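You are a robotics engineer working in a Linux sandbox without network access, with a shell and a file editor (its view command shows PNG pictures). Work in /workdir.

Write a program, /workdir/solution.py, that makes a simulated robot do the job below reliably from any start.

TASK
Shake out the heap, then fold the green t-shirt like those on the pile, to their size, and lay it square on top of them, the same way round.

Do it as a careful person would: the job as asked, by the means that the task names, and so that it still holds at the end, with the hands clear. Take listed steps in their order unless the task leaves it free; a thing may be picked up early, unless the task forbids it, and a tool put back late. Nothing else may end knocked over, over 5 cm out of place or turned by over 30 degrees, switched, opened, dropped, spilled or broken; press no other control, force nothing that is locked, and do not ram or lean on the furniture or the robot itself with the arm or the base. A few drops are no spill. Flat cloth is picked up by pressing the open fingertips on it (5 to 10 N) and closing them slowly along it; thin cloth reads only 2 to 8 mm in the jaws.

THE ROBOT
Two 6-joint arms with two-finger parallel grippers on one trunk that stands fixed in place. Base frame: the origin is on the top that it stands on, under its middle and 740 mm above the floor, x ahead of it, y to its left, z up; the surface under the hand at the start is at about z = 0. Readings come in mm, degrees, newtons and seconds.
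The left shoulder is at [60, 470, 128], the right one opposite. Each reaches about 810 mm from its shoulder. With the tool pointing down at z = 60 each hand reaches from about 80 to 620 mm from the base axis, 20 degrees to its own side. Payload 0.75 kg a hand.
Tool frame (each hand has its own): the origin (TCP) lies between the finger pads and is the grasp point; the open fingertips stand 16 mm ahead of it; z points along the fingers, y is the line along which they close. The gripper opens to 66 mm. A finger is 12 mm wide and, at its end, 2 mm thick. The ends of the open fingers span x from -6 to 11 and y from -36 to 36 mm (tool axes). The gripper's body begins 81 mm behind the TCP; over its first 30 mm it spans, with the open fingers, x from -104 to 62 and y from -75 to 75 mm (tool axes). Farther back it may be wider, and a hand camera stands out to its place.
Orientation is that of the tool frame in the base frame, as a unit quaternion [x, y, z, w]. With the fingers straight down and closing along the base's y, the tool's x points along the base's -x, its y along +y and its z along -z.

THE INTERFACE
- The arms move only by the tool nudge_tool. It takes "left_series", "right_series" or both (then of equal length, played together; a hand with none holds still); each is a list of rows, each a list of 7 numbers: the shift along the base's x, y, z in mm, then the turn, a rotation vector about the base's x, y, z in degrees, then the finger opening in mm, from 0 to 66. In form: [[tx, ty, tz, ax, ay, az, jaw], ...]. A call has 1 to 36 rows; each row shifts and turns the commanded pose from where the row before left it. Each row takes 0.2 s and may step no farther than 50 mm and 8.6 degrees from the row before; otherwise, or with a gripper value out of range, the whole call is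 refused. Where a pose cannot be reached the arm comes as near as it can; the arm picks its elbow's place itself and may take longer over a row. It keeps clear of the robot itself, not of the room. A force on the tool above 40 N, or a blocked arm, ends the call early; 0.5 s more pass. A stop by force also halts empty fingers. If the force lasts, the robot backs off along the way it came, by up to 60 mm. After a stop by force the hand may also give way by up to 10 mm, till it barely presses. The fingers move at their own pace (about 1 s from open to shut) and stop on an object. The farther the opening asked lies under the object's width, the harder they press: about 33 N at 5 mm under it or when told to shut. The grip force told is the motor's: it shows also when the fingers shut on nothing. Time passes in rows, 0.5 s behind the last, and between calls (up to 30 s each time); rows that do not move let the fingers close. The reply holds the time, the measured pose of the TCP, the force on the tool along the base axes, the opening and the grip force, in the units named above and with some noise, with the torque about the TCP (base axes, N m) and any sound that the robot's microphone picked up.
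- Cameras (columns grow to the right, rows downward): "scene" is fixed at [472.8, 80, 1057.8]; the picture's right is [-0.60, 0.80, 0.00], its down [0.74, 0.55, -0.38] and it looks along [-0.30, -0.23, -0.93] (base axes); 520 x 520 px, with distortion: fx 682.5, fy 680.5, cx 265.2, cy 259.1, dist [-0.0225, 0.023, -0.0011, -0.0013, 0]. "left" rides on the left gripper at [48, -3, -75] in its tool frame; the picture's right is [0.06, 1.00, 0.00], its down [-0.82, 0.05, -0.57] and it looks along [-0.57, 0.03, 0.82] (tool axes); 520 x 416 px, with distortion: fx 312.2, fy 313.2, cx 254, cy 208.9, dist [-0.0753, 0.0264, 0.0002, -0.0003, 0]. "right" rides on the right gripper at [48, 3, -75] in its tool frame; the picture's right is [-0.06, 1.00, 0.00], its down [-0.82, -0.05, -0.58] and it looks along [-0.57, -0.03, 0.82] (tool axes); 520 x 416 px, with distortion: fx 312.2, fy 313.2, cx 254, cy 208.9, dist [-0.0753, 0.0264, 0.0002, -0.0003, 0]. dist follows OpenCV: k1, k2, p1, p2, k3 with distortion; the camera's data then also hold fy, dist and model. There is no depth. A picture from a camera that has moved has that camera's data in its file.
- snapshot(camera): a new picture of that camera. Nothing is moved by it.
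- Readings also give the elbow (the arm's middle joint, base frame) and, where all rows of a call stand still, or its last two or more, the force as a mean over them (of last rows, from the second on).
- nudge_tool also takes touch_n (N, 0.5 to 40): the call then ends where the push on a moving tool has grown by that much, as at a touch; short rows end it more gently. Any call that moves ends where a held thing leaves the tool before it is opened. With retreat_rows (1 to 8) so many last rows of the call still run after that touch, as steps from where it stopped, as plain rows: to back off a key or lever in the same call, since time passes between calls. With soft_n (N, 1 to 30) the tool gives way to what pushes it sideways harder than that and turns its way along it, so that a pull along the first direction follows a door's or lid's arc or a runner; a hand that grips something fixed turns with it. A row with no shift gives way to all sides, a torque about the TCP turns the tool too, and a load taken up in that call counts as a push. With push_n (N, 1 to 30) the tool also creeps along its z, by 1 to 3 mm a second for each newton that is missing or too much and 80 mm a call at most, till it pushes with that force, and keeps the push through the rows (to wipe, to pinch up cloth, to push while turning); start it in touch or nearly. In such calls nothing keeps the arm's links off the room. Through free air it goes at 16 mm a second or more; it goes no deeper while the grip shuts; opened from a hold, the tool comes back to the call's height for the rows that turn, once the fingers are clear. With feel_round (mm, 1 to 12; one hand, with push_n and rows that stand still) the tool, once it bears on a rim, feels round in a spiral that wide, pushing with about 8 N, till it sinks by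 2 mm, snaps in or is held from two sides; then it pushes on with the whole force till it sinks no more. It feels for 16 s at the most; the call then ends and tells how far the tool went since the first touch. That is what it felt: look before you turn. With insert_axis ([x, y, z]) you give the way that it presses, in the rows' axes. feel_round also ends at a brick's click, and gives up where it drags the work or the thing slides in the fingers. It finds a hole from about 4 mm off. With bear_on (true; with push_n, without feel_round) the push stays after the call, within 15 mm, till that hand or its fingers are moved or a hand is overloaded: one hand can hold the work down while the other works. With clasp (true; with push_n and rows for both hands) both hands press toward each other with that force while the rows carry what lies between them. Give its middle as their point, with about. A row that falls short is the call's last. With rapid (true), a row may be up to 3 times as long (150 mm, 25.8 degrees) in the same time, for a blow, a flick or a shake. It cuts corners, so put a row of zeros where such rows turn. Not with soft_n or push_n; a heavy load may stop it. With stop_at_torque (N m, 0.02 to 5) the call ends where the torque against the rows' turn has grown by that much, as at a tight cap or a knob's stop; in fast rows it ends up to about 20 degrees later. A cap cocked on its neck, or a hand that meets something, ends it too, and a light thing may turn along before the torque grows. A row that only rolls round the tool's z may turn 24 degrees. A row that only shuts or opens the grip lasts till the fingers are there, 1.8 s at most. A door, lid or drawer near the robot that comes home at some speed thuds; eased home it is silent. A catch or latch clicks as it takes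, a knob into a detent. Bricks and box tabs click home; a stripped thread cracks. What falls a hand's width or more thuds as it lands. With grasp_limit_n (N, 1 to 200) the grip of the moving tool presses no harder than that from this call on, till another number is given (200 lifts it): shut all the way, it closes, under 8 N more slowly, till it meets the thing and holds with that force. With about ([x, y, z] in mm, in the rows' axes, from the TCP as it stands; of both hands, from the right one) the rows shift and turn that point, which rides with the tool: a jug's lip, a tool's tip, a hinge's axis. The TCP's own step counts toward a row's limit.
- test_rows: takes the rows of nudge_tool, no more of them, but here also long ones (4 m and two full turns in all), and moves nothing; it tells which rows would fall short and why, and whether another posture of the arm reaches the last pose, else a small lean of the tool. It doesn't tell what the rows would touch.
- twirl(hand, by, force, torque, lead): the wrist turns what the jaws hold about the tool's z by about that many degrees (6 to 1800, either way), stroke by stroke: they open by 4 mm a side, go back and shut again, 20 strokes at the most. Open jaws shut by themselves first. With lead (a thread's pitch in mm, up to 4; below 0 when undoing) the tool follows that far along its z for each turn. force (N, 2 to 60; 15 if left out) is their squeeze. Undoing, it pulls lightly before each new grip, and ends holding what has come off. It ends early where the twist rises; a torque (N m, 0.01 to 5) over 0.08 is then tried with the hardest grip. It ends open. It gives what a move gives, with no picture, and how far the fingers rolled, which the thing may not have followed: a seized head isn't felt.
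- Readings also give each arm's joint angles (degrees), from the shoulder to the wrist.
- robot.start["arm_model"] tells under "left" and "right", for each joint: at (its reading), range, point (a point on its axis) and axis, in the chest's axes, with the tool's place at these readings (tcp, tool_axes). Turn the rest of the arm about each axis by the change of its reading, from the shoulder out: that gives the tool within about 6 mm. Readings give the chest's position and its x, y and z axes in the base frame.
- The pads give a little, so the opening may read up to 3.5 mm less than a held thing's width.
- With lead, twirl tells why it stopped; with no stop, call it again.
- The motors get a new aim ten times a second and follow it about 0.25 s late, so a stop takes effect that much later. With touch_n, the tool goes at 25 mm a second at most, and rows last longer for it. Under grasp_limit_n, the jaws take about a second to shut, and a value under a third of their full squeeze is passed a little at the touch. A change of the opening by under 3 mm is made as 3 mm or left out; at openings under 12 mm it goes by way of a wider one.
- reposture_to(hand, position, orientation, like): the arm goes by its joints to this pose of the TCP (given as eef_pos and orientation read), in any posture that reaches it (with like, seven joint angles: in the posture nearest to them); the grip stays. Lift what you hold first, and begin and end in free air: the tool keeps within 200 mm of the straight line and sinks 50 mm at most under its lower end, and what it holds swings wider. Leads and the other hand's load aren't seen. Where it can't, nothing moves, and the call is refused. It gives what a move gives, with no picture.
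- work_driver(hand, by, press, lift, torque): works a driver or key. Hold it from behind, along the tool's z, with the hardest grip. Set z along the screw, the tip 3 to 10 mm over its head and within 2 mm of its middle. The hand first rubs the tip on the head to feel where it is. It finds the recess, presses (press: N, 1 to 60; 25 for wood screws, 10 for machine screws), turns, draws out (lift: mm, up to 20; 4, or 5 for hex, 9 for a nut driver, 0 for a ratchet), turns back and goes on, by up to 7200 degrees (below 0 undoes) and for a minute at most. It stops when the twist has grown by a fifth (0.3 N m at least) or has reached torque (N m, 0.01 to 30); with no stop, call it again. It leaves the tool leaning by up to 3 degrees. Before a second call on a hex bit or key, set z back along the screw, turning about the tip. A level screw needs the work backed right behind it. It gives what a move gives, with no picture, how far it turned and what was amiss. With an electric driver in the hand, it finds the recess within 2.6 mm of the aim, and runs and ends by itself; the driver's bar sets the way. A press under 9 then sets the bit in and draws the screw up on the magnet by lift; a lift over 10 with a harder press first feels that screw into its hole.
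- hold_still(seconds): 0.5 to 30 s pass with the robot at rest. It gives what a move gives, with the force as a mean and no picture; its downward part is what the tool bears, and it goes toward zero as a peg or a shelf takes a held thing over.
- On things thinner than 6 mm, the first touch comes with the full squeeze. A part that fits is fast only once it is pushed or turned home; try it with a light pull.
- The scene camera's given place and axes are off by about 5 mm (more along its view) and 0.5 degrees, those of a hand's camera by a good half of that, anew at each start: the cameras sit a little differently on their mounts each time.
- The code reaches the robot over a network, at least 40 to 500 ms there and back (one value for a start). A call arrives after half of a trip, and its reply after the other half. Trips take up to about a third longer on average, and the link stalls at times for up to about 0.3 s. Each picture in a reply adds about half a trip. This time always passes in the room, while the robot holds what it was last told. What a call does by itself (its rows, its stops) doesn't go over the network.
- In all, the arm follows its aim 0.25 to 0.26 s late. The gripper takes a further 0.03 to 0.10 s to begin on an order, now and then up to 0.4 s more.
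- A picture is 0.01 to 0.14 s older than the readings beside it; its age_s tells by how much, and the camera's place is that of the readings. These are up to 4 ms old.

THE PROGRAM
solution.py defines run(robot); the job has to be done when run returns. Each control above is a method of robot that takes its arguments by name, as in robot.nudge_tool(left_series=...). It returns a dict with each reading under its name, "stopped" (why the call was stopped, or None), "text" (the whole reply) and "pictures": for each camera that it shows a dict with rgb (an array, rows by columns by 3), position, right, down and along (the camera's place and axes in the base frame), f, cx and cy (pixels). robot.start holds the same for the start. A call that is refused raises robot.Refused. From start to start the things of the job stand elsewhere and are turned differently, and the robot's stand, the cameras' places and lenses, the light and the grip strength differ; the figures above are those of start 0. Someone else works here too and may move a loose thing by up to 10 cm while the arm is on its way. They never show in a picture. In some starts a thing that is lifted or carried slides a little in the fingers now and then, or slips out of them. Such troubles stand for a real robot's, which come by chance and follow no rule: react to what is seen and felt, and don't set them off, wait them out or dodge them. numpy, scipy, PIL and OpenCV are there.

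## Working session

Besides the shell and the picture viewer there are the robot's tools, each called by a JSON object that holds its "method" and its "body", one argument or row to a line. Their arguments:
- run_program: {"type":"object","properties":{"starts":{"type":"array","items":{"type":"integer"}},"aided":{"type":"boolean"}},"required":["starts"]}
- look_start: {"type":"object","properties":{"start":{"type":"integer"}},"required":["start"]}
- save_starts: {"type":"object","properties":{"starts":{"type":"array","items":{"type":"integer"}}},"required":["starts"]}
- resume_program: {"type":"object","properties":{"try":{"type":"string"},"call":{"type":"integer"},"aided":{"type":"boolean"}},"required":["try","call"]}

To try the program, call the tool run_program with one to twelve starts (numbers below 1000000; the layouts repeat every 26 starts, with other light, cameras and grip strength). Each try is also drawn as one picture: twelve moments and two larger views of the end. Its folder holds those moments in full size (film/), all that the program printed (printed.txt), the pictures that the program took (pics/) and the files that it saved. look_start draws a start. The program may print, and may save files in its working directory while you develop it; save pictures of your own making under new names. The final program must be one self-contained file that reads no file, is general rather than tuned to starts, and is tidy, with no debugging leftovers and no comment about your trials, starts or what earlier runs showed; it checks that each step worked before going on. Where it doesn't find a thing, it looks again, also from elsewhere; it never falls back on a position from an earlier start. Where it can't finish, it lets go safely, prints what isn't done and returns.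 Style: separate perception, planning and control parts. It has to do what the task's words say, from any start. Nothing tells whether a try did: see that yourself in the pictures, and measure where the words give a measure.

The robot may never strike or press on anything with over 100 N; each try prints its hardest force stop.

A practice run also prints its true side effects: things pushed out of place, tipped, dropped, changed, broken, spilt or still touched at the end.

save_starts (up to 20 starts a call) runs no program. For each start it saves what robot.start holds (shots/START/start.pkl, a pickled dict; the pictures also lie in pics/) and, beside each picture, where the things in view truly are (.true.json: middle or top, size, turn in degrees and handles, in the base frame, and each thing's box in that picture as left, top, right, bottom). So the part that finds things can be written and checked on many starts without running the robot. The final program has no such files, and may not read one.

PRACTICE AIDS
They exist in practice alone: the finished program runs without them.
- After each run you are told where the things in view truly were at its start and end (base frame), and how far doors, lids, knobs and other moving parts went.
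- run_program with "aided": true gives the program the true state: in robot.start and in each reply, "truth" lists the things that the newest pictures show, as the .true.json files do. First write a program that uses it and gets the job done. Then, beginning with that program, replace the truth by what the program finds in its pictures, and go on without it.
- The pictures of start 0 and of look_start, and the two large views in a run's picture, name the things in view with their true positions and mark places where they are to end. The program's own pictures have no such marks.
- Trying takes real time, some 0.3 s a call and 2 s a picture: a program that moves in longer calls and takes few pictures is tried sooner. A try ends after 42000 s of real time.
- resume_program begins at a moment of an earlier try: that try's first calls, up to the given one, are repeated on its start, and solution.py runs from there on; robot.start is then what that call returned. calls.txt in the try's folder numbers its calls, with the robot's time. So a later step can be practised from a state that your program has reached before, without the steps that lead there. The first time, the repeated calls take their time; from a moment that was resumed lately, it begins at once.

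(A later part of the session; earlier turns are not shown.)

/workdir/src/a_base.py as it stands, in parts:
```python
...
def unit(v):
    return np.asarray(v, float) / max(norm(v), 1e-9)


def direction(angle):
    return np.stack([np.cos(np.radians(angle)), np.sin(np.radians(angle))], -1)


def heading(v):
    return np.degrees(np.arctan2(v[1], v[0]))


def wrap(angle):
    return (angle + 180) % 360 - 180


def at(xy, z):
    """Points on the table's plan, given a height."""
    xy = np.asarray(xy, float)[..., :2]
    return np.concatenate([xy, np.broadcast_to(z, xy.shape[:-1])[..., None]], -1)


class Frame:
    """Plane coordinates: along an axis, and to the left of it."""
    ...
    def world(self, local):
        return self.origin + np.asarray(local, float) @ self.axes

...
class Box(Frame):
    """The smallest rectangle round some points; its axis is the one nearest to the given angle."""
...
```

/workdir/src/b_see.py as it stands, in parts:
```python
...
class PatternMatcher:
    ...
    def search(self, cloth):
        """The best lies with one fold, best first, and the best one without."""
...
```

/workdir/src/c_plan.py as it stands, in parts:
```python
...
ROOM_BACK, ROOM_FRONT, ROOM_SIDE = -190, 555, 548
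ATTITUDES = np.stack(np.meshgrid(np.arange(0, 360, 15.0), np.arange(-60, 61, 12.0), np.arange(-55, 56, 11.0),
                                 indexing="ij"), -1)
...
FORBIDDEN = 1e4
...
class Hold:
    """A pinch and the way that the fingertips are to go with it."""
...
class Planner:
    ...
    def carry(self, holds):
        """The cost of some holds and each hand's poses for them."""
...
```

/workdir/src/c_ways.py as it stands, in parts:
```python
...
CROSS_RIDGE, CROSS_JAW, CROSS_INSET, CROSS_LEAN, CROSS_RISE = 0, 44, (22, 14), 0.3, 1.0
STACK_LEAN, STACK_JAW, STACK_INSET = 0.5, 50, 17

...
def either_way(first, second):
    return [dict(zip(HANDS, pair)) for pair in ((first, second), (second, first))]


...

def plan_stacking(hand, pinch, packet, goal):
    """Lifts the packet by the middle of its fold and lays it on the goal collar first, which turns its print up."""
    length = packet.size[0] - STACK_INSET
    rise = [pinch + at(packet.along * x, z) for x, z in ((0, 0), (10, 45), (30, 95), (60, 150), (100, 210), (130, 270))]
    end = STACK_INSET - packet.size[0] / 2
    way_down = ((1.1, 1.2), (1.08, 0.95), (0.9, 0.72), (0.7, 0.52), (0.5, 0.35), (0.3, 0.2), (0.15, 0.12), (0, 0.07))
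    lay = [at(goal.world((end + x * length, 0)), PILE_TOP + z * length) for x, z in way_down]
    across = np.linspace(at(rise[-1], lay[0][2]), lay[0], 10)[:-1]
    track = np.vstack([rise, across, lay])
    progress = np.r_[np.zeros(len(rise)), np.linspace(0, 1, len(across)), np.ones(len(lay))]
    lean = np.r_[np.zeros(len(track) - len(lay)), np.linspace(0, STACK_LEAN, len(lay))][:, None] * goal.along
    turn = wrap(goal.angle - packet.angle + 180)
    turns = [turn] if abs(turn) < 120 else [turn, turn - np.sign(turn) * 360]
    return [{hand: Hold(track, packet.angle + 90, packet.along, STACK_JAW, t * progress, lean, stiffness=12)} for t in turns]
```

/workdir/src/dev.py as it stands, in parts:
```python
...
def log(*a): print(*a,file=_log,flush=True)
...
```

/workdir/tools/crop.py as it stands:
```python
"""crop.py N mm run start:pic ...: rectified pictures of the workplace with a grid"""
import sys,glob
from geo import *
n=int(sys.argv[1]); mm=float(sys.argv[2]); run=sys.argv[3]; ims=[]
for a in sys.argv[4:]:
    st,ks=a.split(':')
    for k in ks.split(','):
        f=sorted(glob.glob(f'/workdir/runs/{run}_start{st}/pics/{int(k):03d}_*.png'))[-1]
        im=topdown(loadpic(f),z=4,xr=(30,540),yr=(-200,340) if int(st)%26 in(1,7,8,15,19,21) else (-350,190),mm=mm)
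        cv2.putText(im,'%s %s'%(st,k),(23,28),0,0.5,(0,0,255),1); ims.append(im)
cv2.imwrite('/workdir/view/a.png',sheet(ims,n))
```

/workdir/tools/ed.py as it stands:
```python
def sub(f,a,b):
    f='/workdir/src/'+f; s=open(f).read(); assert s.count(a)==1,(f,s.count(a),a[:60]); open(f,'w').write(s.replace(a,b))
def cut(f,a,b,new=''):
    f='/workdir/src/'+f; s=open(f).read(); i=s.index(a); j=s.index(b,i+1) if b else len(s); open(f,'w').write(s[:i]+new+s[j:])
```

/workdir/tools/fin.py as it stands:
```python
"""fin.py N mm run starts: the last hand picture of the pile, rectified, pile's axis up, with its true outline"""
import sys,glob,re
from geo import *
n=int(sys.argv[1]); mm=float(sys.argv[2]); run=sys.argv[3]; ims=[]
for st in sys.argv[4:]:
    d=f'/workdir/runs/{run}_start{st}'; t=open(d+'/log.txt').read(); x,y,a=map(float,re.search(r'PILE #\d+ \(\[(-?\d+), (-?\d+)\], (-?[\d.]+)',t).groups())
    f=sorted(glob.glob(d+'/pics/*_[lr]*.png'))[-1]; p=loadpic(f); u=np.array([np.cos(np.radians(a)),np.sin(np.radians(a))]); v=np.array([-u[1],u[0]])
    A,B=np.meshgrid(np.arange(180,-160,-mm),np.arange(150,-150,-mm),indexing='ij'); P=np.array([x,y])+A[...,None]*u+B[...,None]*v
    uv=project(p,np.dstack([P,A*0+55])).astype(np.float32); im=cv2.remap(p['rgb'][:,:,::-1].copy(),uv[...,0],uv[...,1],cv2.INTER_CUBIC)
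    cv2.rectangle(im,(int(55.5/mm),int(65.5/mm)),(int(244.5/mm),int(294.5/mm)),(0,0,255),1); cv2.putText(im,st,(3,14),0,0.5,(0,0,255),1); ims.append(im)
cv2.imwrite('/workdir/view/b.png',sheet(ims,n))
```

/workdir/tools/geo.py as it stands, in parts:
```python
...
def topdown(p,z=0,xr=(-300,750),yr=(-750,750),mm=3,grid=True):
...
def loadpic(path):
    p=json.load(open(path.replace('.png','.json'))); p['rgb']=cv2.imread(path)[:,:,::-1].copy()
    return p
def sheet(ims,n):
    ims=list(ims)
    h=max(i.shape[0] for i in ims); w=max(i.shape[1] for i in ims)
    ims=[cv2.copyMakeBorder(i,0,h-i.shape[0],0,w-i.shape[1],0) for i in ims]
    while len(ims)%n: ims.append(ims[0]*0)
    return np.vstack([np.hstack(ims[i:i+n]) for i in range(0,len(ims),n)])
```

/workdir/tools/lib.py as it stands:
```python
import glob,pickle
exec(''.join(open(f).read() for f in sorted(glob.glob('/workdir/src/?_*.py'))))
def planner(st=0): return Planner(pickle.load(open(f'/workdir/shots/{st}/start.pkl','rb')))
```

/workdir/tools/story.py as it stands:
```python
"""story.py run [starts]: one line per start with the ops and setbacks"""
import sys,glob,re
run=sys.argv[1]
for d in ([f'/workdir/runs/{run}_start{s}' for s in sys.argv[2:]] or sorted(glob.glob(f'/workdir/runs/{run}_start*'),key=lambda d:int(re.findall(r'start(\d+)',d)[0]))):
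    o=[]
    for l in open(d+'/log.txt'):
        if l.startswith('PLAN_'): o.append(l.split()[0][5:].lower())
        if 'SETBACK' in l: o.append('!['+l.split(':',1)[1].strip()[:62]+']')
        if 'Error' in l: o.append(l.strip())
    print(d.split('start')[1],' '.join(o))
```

View /workdir/runs/015_start3/film.png

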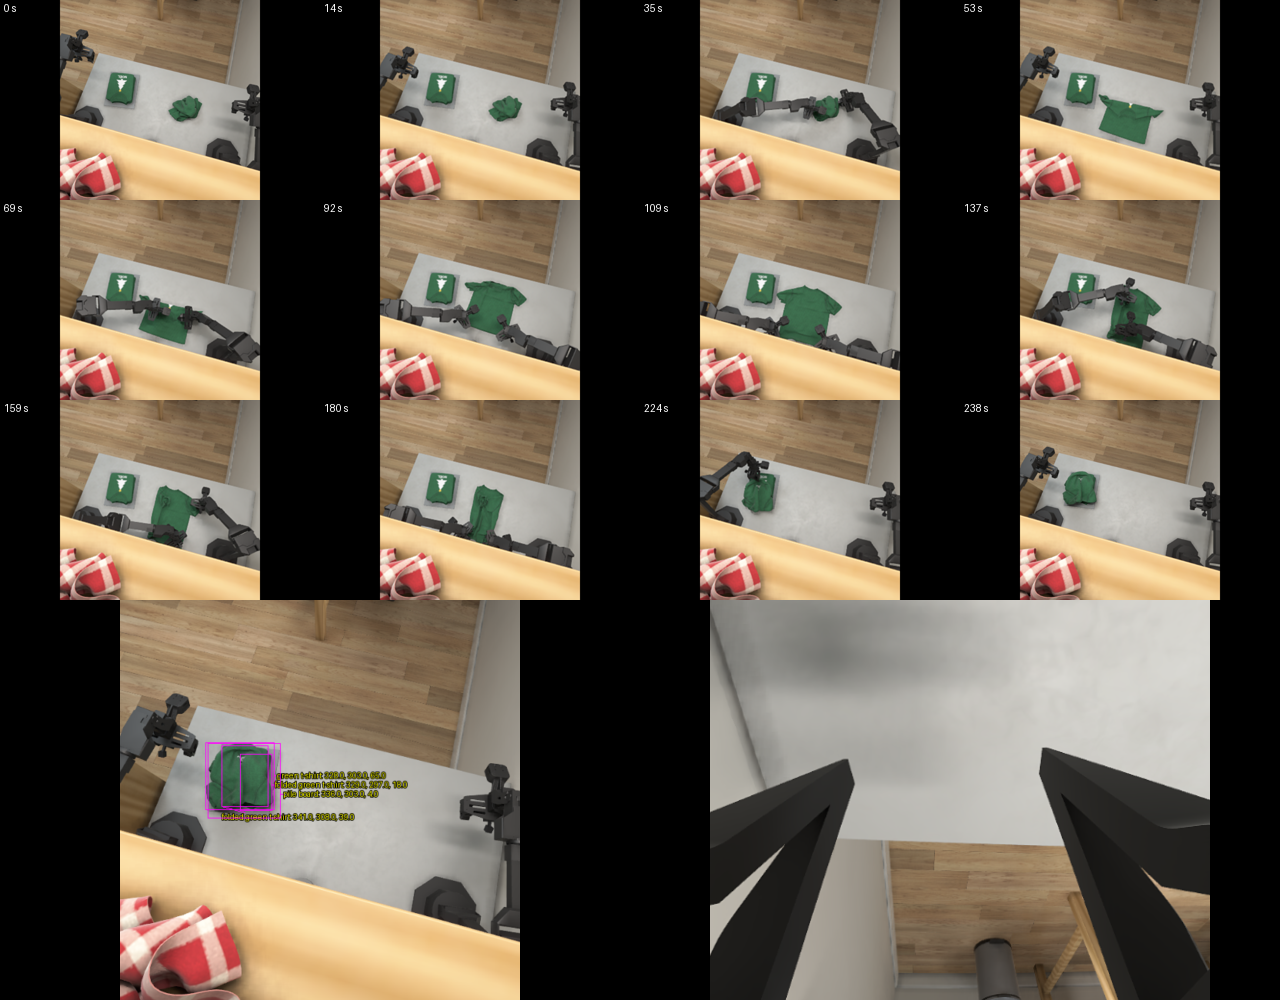

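```bash
cd /workdir/tools; export OMP_NUM_THREADS=1
python - <<'E'
from geo import *
import re,glob
ims=[]
for st,k in [(0,38),(6,35),(1,72),(15,77),(14,37),(24,34),(20,36),(2,35),(3,35),(4,54),(7,76),(10,33)]:
    d=f'/workdir/runs/015_start{st}'; t=open(d+'/log.txt').read(); t=t[t.index('OPEN_COLLAR'):]
    P=re.findall(r"\('([lr])', \[(-?\d+), (-?\d+), (-?\d+)",t)[:2]; W=dict(re.findall(r'\| ([lr]) .*? w([\d.]+)',re.search(r'\npinch.*',t).group()))
    c=np.mean([[int(p[1]),int(p[2])] for p in P],0); mm=.7; xr=(c[0]-60,c[0]+100); yr=(c[1]-130,c[1]+130)
    im=topdown(loadpic(glob.glob(d+f'/pics/{k:03d}_scene.png')[0]),z=4,xr=xr,yr=yr,mm=mm,grid=False); im=np.clip(im*(130/np.median(im[...,1])),0,255).astype(np.uint8)
    for h,x,y,a in P:
        n=np.array([-np.sin(np.radians(int(a))),np.cos(np.radians(int(a)))])
        for s in(18,-18):
            q=np.array([int(x),int(y)])+s*n; u=(int((yr[1]-q[1])/mm),int((xr[1]-q[0])/mm)); cv2.line(im,(u[0]-8,u[1]),(u[0]+8,u[1]),(0,0,255),1)
        cv2.putText(im,W[h],(u[0]-10,215),0,.5,(0,0,255),1)
    cv2.putText(im,str(st),(3,14),0,.5,(0,0,255),1); ims.append(im)
cv2.imwrite('/workdir/view/b.png',sheet(ims,4))
E
python crop.py 4 1.3 015 3:75,90,107,125 7:109,126,143,160; sed -n '/PLAN_SIDE/,/STACKING/p' ../runs/015_start3/log.txt | grep -vE 'blocked|^settle|^press' | cut -c1-190
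```

```text
PLAN_SIDE_FOLD ([23, -59], 1.5, 0) 1 [90, 90]
  plan cost 48.1 cpu 0.6 ('l', [327, 164, -14, 0, -11], [332, -56, -14, 0, 11]) ('r', [47, 88, 1, 0, -11], [50, -7, -14, 36, -44])
  plan cost 49.0 cpu 0.6 ('r', [327, 164, 46, 0, 33], [332, -56, 46, 24, 22]) ('l', [47, 88, 16, 0, -11], [50, -7, -14, 24, -44])
  plan cost 25.9 cpu 0.6 ('r', [89, 82, 1, 0, -11], [91, 1, 1, 36, -11]) ('l', [327, 164, -14, 0, -11], [332, -56, -14, -12, 0])
  plan cost 34.4 cpu 0.6 ('r', [327, 164, 46, 0, 33], [332, -56, 46, 24, 22]) ('l', [89, 82, 31, 0, 0], [91, 1, 31, 24, 0])
  offset #62 [89, 82] [-7, -1] exp [-5, -2] agree 1.00 [430, -40, 2]
  offset #63 [327, 164] [-2, -10] exp [-4, -9] agree 1.00 [430, -40, 2]
pinch #66 t129.5 w1089 | r [96,84,3] c[96,83,3,1,0,-11] F[0,6,9] w3.8 | l [328,172,4] c[328,174,4,-14,0,-11] F[-2,1,8] w3.8
carry #67 t133.4 w1143 | r [97,1,9] c[98,2,16,1,36,-11] F[1,6,0] w3.8 | l [332,-46,4] c[334,-46,16,-14,-12,0] F[4,-6,5] w2.1
LOOK #71 centre [239, -90] area 101032 print 0 star None
     tee own [[28, -199, 2], [101, 32, 19], [339, -46, 8], [337, -262, 3]] neck [431, -38, 2] open 0.7 top 41.0 corners [[424, 47], [55, 40], [28, -199], [338, -281]] sides [339, 369, 241, 3
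  lie [18, -50, 1, 93, 88] 0.92
PLAN_SIDE_FOLD ([18, -50], 0.8, 0) -1 [91, 88]
  plan cost 20425.4 cpu 0.5 ('l', [330, -260, -44, -36, 55], [327, -37, -44, -24, 33]) ('r', [48, -192, 1, 0, 0], [46, -109, 1, -24, -11])
  plan cost 28.4 cpu 0.6 ('l', [48, -192, 46, 0, -33], [46, -109, 46, 12, -33]) ('r', [330, -260, 1, 0, 0], [327, -37, 1, -12, 0])
  plan cost 20428.2 cpu 0.5 ('l', [330, -260, -44, -36, 55], [327, -37, -44, -24, 33]) ('r', [90, -192, 1, 0, 0], [88, -107, 1, -36, -11])
  plan cost 28.8 cpu 0.6 ('l', [90, -192, -119, 0, 33], [88, -107, -119, 0, 33]) ('r', [330, -260, 1, 0, 0], [327, -37, 1, -12, 0])
  offset #74 [48, -192] [0, -10] exp [-4, -9] agree 0.94 [431, -38, 2]
  offset #75 [330, -260] [-8, 2] exp [-7, -1] agree 1.00 [431, -38, 2]
pinch #79 t159.2 w1399 | l [48,-185,2] c[47,-182,1,46,0,-33] F[0,11,10] w3.8 | r [339,-261,2] c[338,-263,2,1,0,0] F[-2,0,7] w3.5
carry #80 t162.1 w1433 | l [44,-98,5] c[46,-98,16,46,12,-33] F[0,-6,3] w3.5 | r [338,-46,8] c[335,-39,16,1,-12,0] F[-5,-10,3] w3.1
LOOK #85 centre [239, -40] area 70124 print 0 star None
     tee own [[25, -123, 2], [105, 43, 18], [335, -27, 7], [337, -34, 19]] neck [427, -31, 2] open 0.49 top 46.0 corners [[405, -138], [423, 57], [52, 48], [25, -126]] sides [380, 196, 371, 
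PLAN_CROSS_FOLD ([238, -35], -2.5, [400, 203]) 220
  plan cost 17.8 cpu 0.6 ('l', [71, 36, 58, 0, -11], [348, 25, 58, 12, -11]) ('r', [57, -106, -62, 0, -11], [341, -118, -62, -36, -22])
  offset #88 [71, 36] [-2, -12] exp [-2, -10] agree 0.95 [427, -31, 2]
  offset #89 [57, -106] [5, 4] exp [-8, -1] agree 0.82 [427, -31, 2]
pinch #95 t188.5 w1752 | l [76,46,2] c[75,47,2,58,0,-11] F[1,4,8] w4.5 | r [50,-106,4] c[48,-108,4,-62,0,-11] F[0,-1,9] w4.5
carry #96 t192.1 w1801 | l [342,38,22] c[349,37,30,58,12,-11] F[-6,7,0] w4.5 | r [332,-124,20] c[336,-121,30,-62,-36,-22] F[-8,-5,1] w2.8
LOOK #101 centre [320, -46] area 45124 print 0 star None
     tee own [[335, -104, 40], [337, 39, 14], [343, -32, 7], [343, -38, 18]] neck [436, -34, 2] open 0.32 top 49.0 corners [[433, 52], [229, 68], [226, -147], [416, -140]] sides [193, 205, 2
PLAN_STACKING [224, -41, 12] ([324, -50], -5.0, [233, 223]) ([337, 313], -171.1, [220, 180])
```

View /workdir/view/b.png

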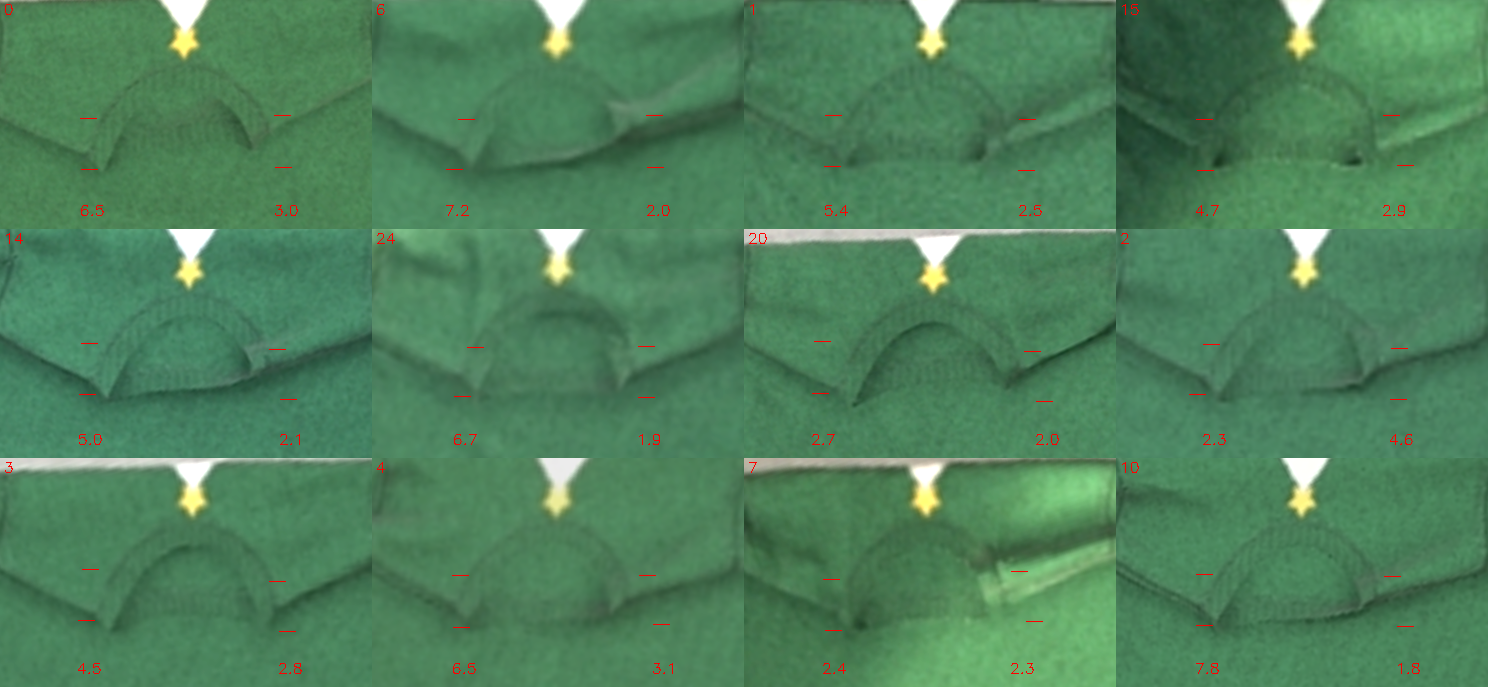

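View /workdir/view/a.png

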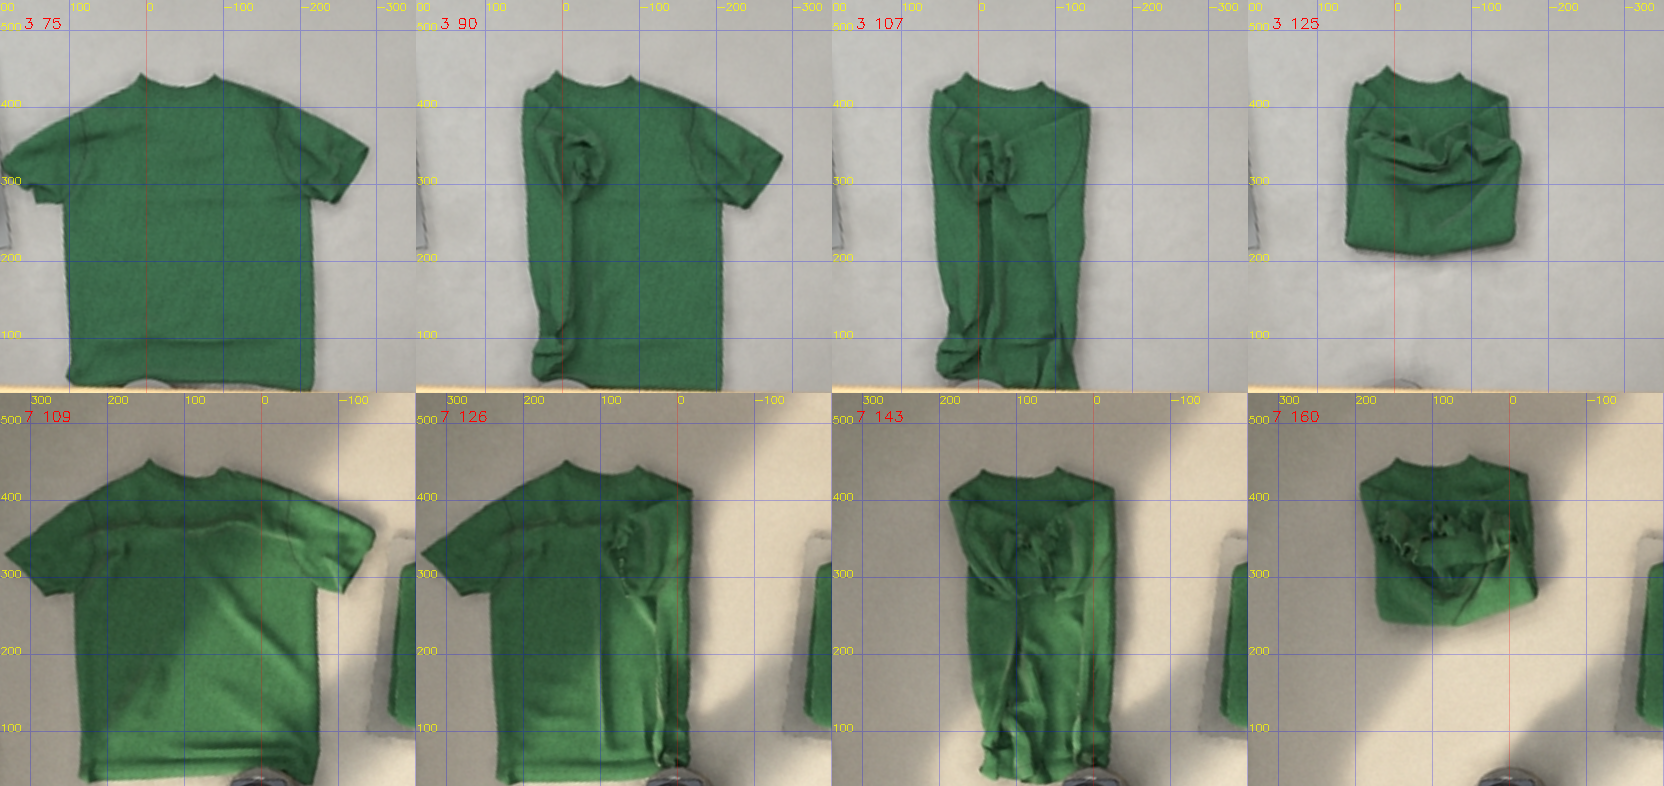

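```bash
cd /workdir/tools; export OMP_NUM_THREADS=1; python - <<'E'
from ed import *
cut('c_ways.py','def plan_stacking',None,'''def plan_stacking(pinches, packet, goal, level):
    """Lifts the packet by the corners of one end and lays it on the goal, other end first, with its print up."""
    local = packet.local(pinches)
    held = np.sign(local[0, 0])
    length = packet.size[0] / 2 + abs(local[:, 0].mean())
    way_up = np.multiply([(0, 0), (0.05, 0.2), (0.2, 0.45), (0.45, 0.72), (0.75, 0.95), (0.9, 1.15)], length)
    way_down = np.multiply(STACK_PATH, length)
    turn = wrap(goal.angle - packet.angle + 180)
    first = at(packet.world((held * (length - way_up[-1, 0]) - held * packet.size[0] / 2, 0)), level + way_down[0, 1])
    last = at(goal.world((held * (length - way_down[0, 0]) - held * packet.size[0] / 2, 0)), level + way_down[0, 1])
    shares = np.linspace(0, 1, 6)[:-1]
    progress = np.r_[np.zeros(len(way_up)), shares, np.ones(len(way_down))]
    lean = np.r_[np.zeros(len(progress) - len(way_down)), np.linspace(0, STACK_LEAN, len(way_down))][:, None] * -held * goal.along
    holds = []
    for pinch, (along, across) in zip(pinches, local):
        wide = across + np.sign(across) * STACK_STRETCH
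        rise = [at(pinch - held * x * packet.along, 10 + z) for x, z in way_up]
        swing = [first + s * (last - first) + at(wide * direction(packet.angle + 90 + s * turn), 0) for s in shares]
        lay = [at(goal.world((along - held * x, -wide)), level + z) for x, z in way_down]
        holds.append(Hold(np.array(rise + swing + lay), packet.angle + STACK_RIDGE, unit(packet.origin - pinch), STACK_JAW,
                          turn * progress, lean, stiffness=1.5))
    return either_way(*holds)
''')
sub('c_ways.py','STACK_LEAN, STACK_JAW, STACK_INSET = 0.5, 50, 17','''STACK_LEAN, STACK_JAW, STACK_INSET, STACK_RIDGE, STACK_STRETCH, STACK_END = 0.5, 44, (15, 22), 90, 4, -1
STACK_PATH = ((1.1, 1.18), (1.08, 0.98), (0.92, 0.78), (0.7, 0.56), (0.5, 0.38), (0.3, 0.23), (0.15, 0.14), (0, 0.09))''')
sub('c_plan.py','np.arange(-55, 56, 11.0)','np.arange(-66, 67, 11.0)')
E
cat > piles.py <<'E'
import json,numpy as np
PILES={}
for k in range(26):
    for kk in range(k,46,26):
      for c in ['scene','left','right']:
        for t in json.load(open(f'/workdir/shots/{kk}/pics/000_{c}.true.json'))['things']:
            if t['name'].startswith('folded') and t['centre'][2]>30: PILES.setdefault(k,(np.array(t['centre'][:2]),t['yaw']+90))
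E
cat > tstack.py <<'E'
import sys
from lib import *
from piles import PILES
P=planner(); end=int(sys.argv[1])
def box(c,a,s=(222,183)): return Box(Frame(c,a).world(np.array([(1,1),(-1,1),(-1,-1),(1,-1)])*s/2),a)
for k,(c,a) in PILES.items():
    A=c[1]>0; pk=box((350,-80 if A else 80),0 if A else 180); pin=pk.world([(end*90,70),(end*90,-70)]); o=[]
    for sh in range(0,241,30):
        n=heading(np.array([0,-1.])) if A else 0; n=a+90*round(wrap(n-a)/90); want=-115 if A else 40
        g=box(c+sh*direction(n+np.clip(wrap(want-n),-20,20)),a); P.pile=g
        al=plan_stacking(pin,pk,g,50)[0 if A else 1]; cost,w=P.carry(al)
        if cost<FORBIDDEN:
            h='right' if A else 'left'; o.append('%d:%.0f %s %s'%(sh,cost,np.round(wrap(w[h][-8,3:])).astype(int),np.round(wrap(w[h][-2,3:])).astype(int)))
            if len(o)>1: break
    print(k,c,round(wrap(a)),' | '.join(o),flush=True)
E
python tstack.py -1 > /tmp/a.txt & python tstack.py 1 > /tmp/b.txt; wait; cat /tmp/a.txt; echo; cut -d'|' -f1 /tmp/b.txt
```

```text
0 [375. 288.] -170 30:44 [ 85 -12  55] [ 85 -36  66] | 60:37 [100 -12  44] [100 -36  44]
1 [  80. -240.] -10 0:50 [-115   48   33] [-115  -12   33] | 30:45 [ 50 -48 -22] [ 50   0 -22]
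2 [293. 265.] 174 0:38 [84  0 55] [84  0 55] | 30:37 [84  0 44] [84 12 44]
3 [341. 308.] -172 30:43 [83  0 55] [ 83 -24  66] | 60:38 [-82  12 -55] [-82  24 -55]
4 [312. 275.] -161 0:48 [-71  12 -55] [-101   24  -66] | 30:41 [-71  24 -33] [-71  48 -33]
5 [319. 275.] 170 0:38 [80  0 66] [80  0 55] | 30:36 [80  0 55] [80  0 44]
6 [288. 268.] -158 0:48 [82  0 44] [ 82 -12  66] | 30:39 [112 -24  33] [112 -48  33]
7 [ 202. -261.] -6 0:40 [-96  60  44] [-96  12  33] | 30:39 [-96  60  44] [-96  12  33]
9 [329. 292.] 175 0:40 [85  0 66] [ 85 -12  66] | 30:37 [85  0 55] [85  0 55]
10 [346. 314.] 178 30:41 [88  0 66] [ 88 -12  66] | 60:37 [88  0 55] [ 88 -12  55]
11 [329. 367.] 165 60:43 [-75  48 -66] [-75  24 -66] | 90:39 [75 12 66] [75 12 55]
12 [347. 259.] 173 0:36 [83  0 55] [ 83 -12  55] | 30:35 [68 24 44] [68 12 44]
13 [306. 324.] -162 60:44 [-72  24 -44] [-87  36 -55] | 90:38 [108 -24  33] [108 -36  44]
14 [329. 338.] -157 90:44 [-67  24 -44] [-97  24 -66] | 120:39 [113 -24  33] [113 -48  33]
15 [ 167. -267.] -4 0:43 [-109   60   33] [-109    0   33] | 30:39 [ 56 -60 -22] [ 56 -24 -22]
16 [322. 291.] -165 30:43 [-75  24 -44] [-90  36 -55] | 60:36 [-75  12 -44] [-75  36 -44]
17 [302. 280.] 177 0:40 [ 87 -12  55] [ 87 -12  55] | 30:38 [87  0 55] [87  0 55]
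18 [316. 279.] -164 0:48 [-74  12 -55] [-104   24  -66] | 30:40 [-74  12 -44] [-74  36 -55]
19 [ 133. -251.] -1 0:43 [ 59 -48 -33] [ 59   0 -33] | 30:40 [-106   48   33] [-106    0   33]
20 [341. 348.] -162 90:44 [-72  24 -44] [-102   24  -66] | 120:39 [108 -24  33] [108 -48  33]
21 [  53. -236.] 9 0:56 [-96  24  33] [-96 -36  33] | 30:49 [-111   24   33] [-111  -24   33]
22 [408. 308.] 177 30:45 [-93  12 -66] [-108   24  -66] | 60:38 [ 87 -12  55] [ 87 -24  55]
23 [278. 294.] 171 0:40 [81  0 66] [81  0 55] | 30:39 [81  0 55] [81  0 44]
24 [363. 242.] 172 0:34 [82  0 55] [82  0 55] | 30:31 [82  0 44] [82  0 44]
25 [372. 315.] -175 30:47 [-85  12 -66] [-100   36  -66] | 60:39 [-85  12 -55] [-85  36 -55]

0 [375. 288.] -170 90:37 [ 85 -60  55] [ 85 -24  33] 
1 [  80. -240.] -10 0:54 [-115  -24   44] [-115  -12   44] 
2 [293. 265.] 174 0:35 [-81  60 -44] [-81  12 -44] 
3 [341. 308.] -172 90:35 [-82  60 -55] [-82  12 -44] 
4 [312. 275.] -161 60:42 [ 79 -48  66] [ 79 -24  44] 
5 [319. 275.] 170 0:37 [-85  60 -55] [-85  12 -55] 
6 [288. 268.] -158 60:38 [-83  60 -55] [-83  12 -44] 
7 [ 202. -261.] -6 0:48 [-96   0  44] [-96  12  44] 
9 [329. 292.] 175 30:38 [-80  60 -55] [-80  12 -44] 
10 [346. 314.] 178 60:39 [ 88 -60  55] [ 88 -24  33] 
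11 [329. 367.] 165 60:42 [-90  48 -66] [-105   24  -66] 
12 [347. 259.] 173 0:39 [ 83 -60  55] [ 83 -24  44] 
13 [306. 324.] -162 120:36 [ 93 -60  55] [ 93 -24  33] 
14 [329. 338.] -157 150:39 [-97  48 -66] [-97   0 -55] 
15 [ 167. -267.] -4 30:49 [-94 -12  44] [-94   0  44] 
16 [322. 291.] -165 90:35 [-90  48 -55] [-90  12 -44] 
17 [302. 280.] 177 0:42 [ 87 -48  66] [ 87 -24  44] 
18 [316. 279.] -164 60:40 [ 76 -48  66] [ 76 -24  44] 
19 [ 133. -251.] -1 0:71 [ 59  12 -55] [ 59  12 -66] 
20 [341. 348.] -162 150:39 [ 78 -48  66] [ 78 -24  33] 
21 [  53. -236.] 9 0:55 [-111  -60   55] [-111  -24   55] 
22 [408. 308.] 177 90:36 [ 87 -60  55] [ 87 -24  33] 
23 [278. 294.] 171 0:38 [-84  60 -55] [-84  12 -55] 
24 [363. 242.] 172 0:36 [ 82 -60  55] [ 82 -24  33] 
25 [372. 315.] -175 90:39 [ 80 -48  66] [ 80 -24  33] 
```

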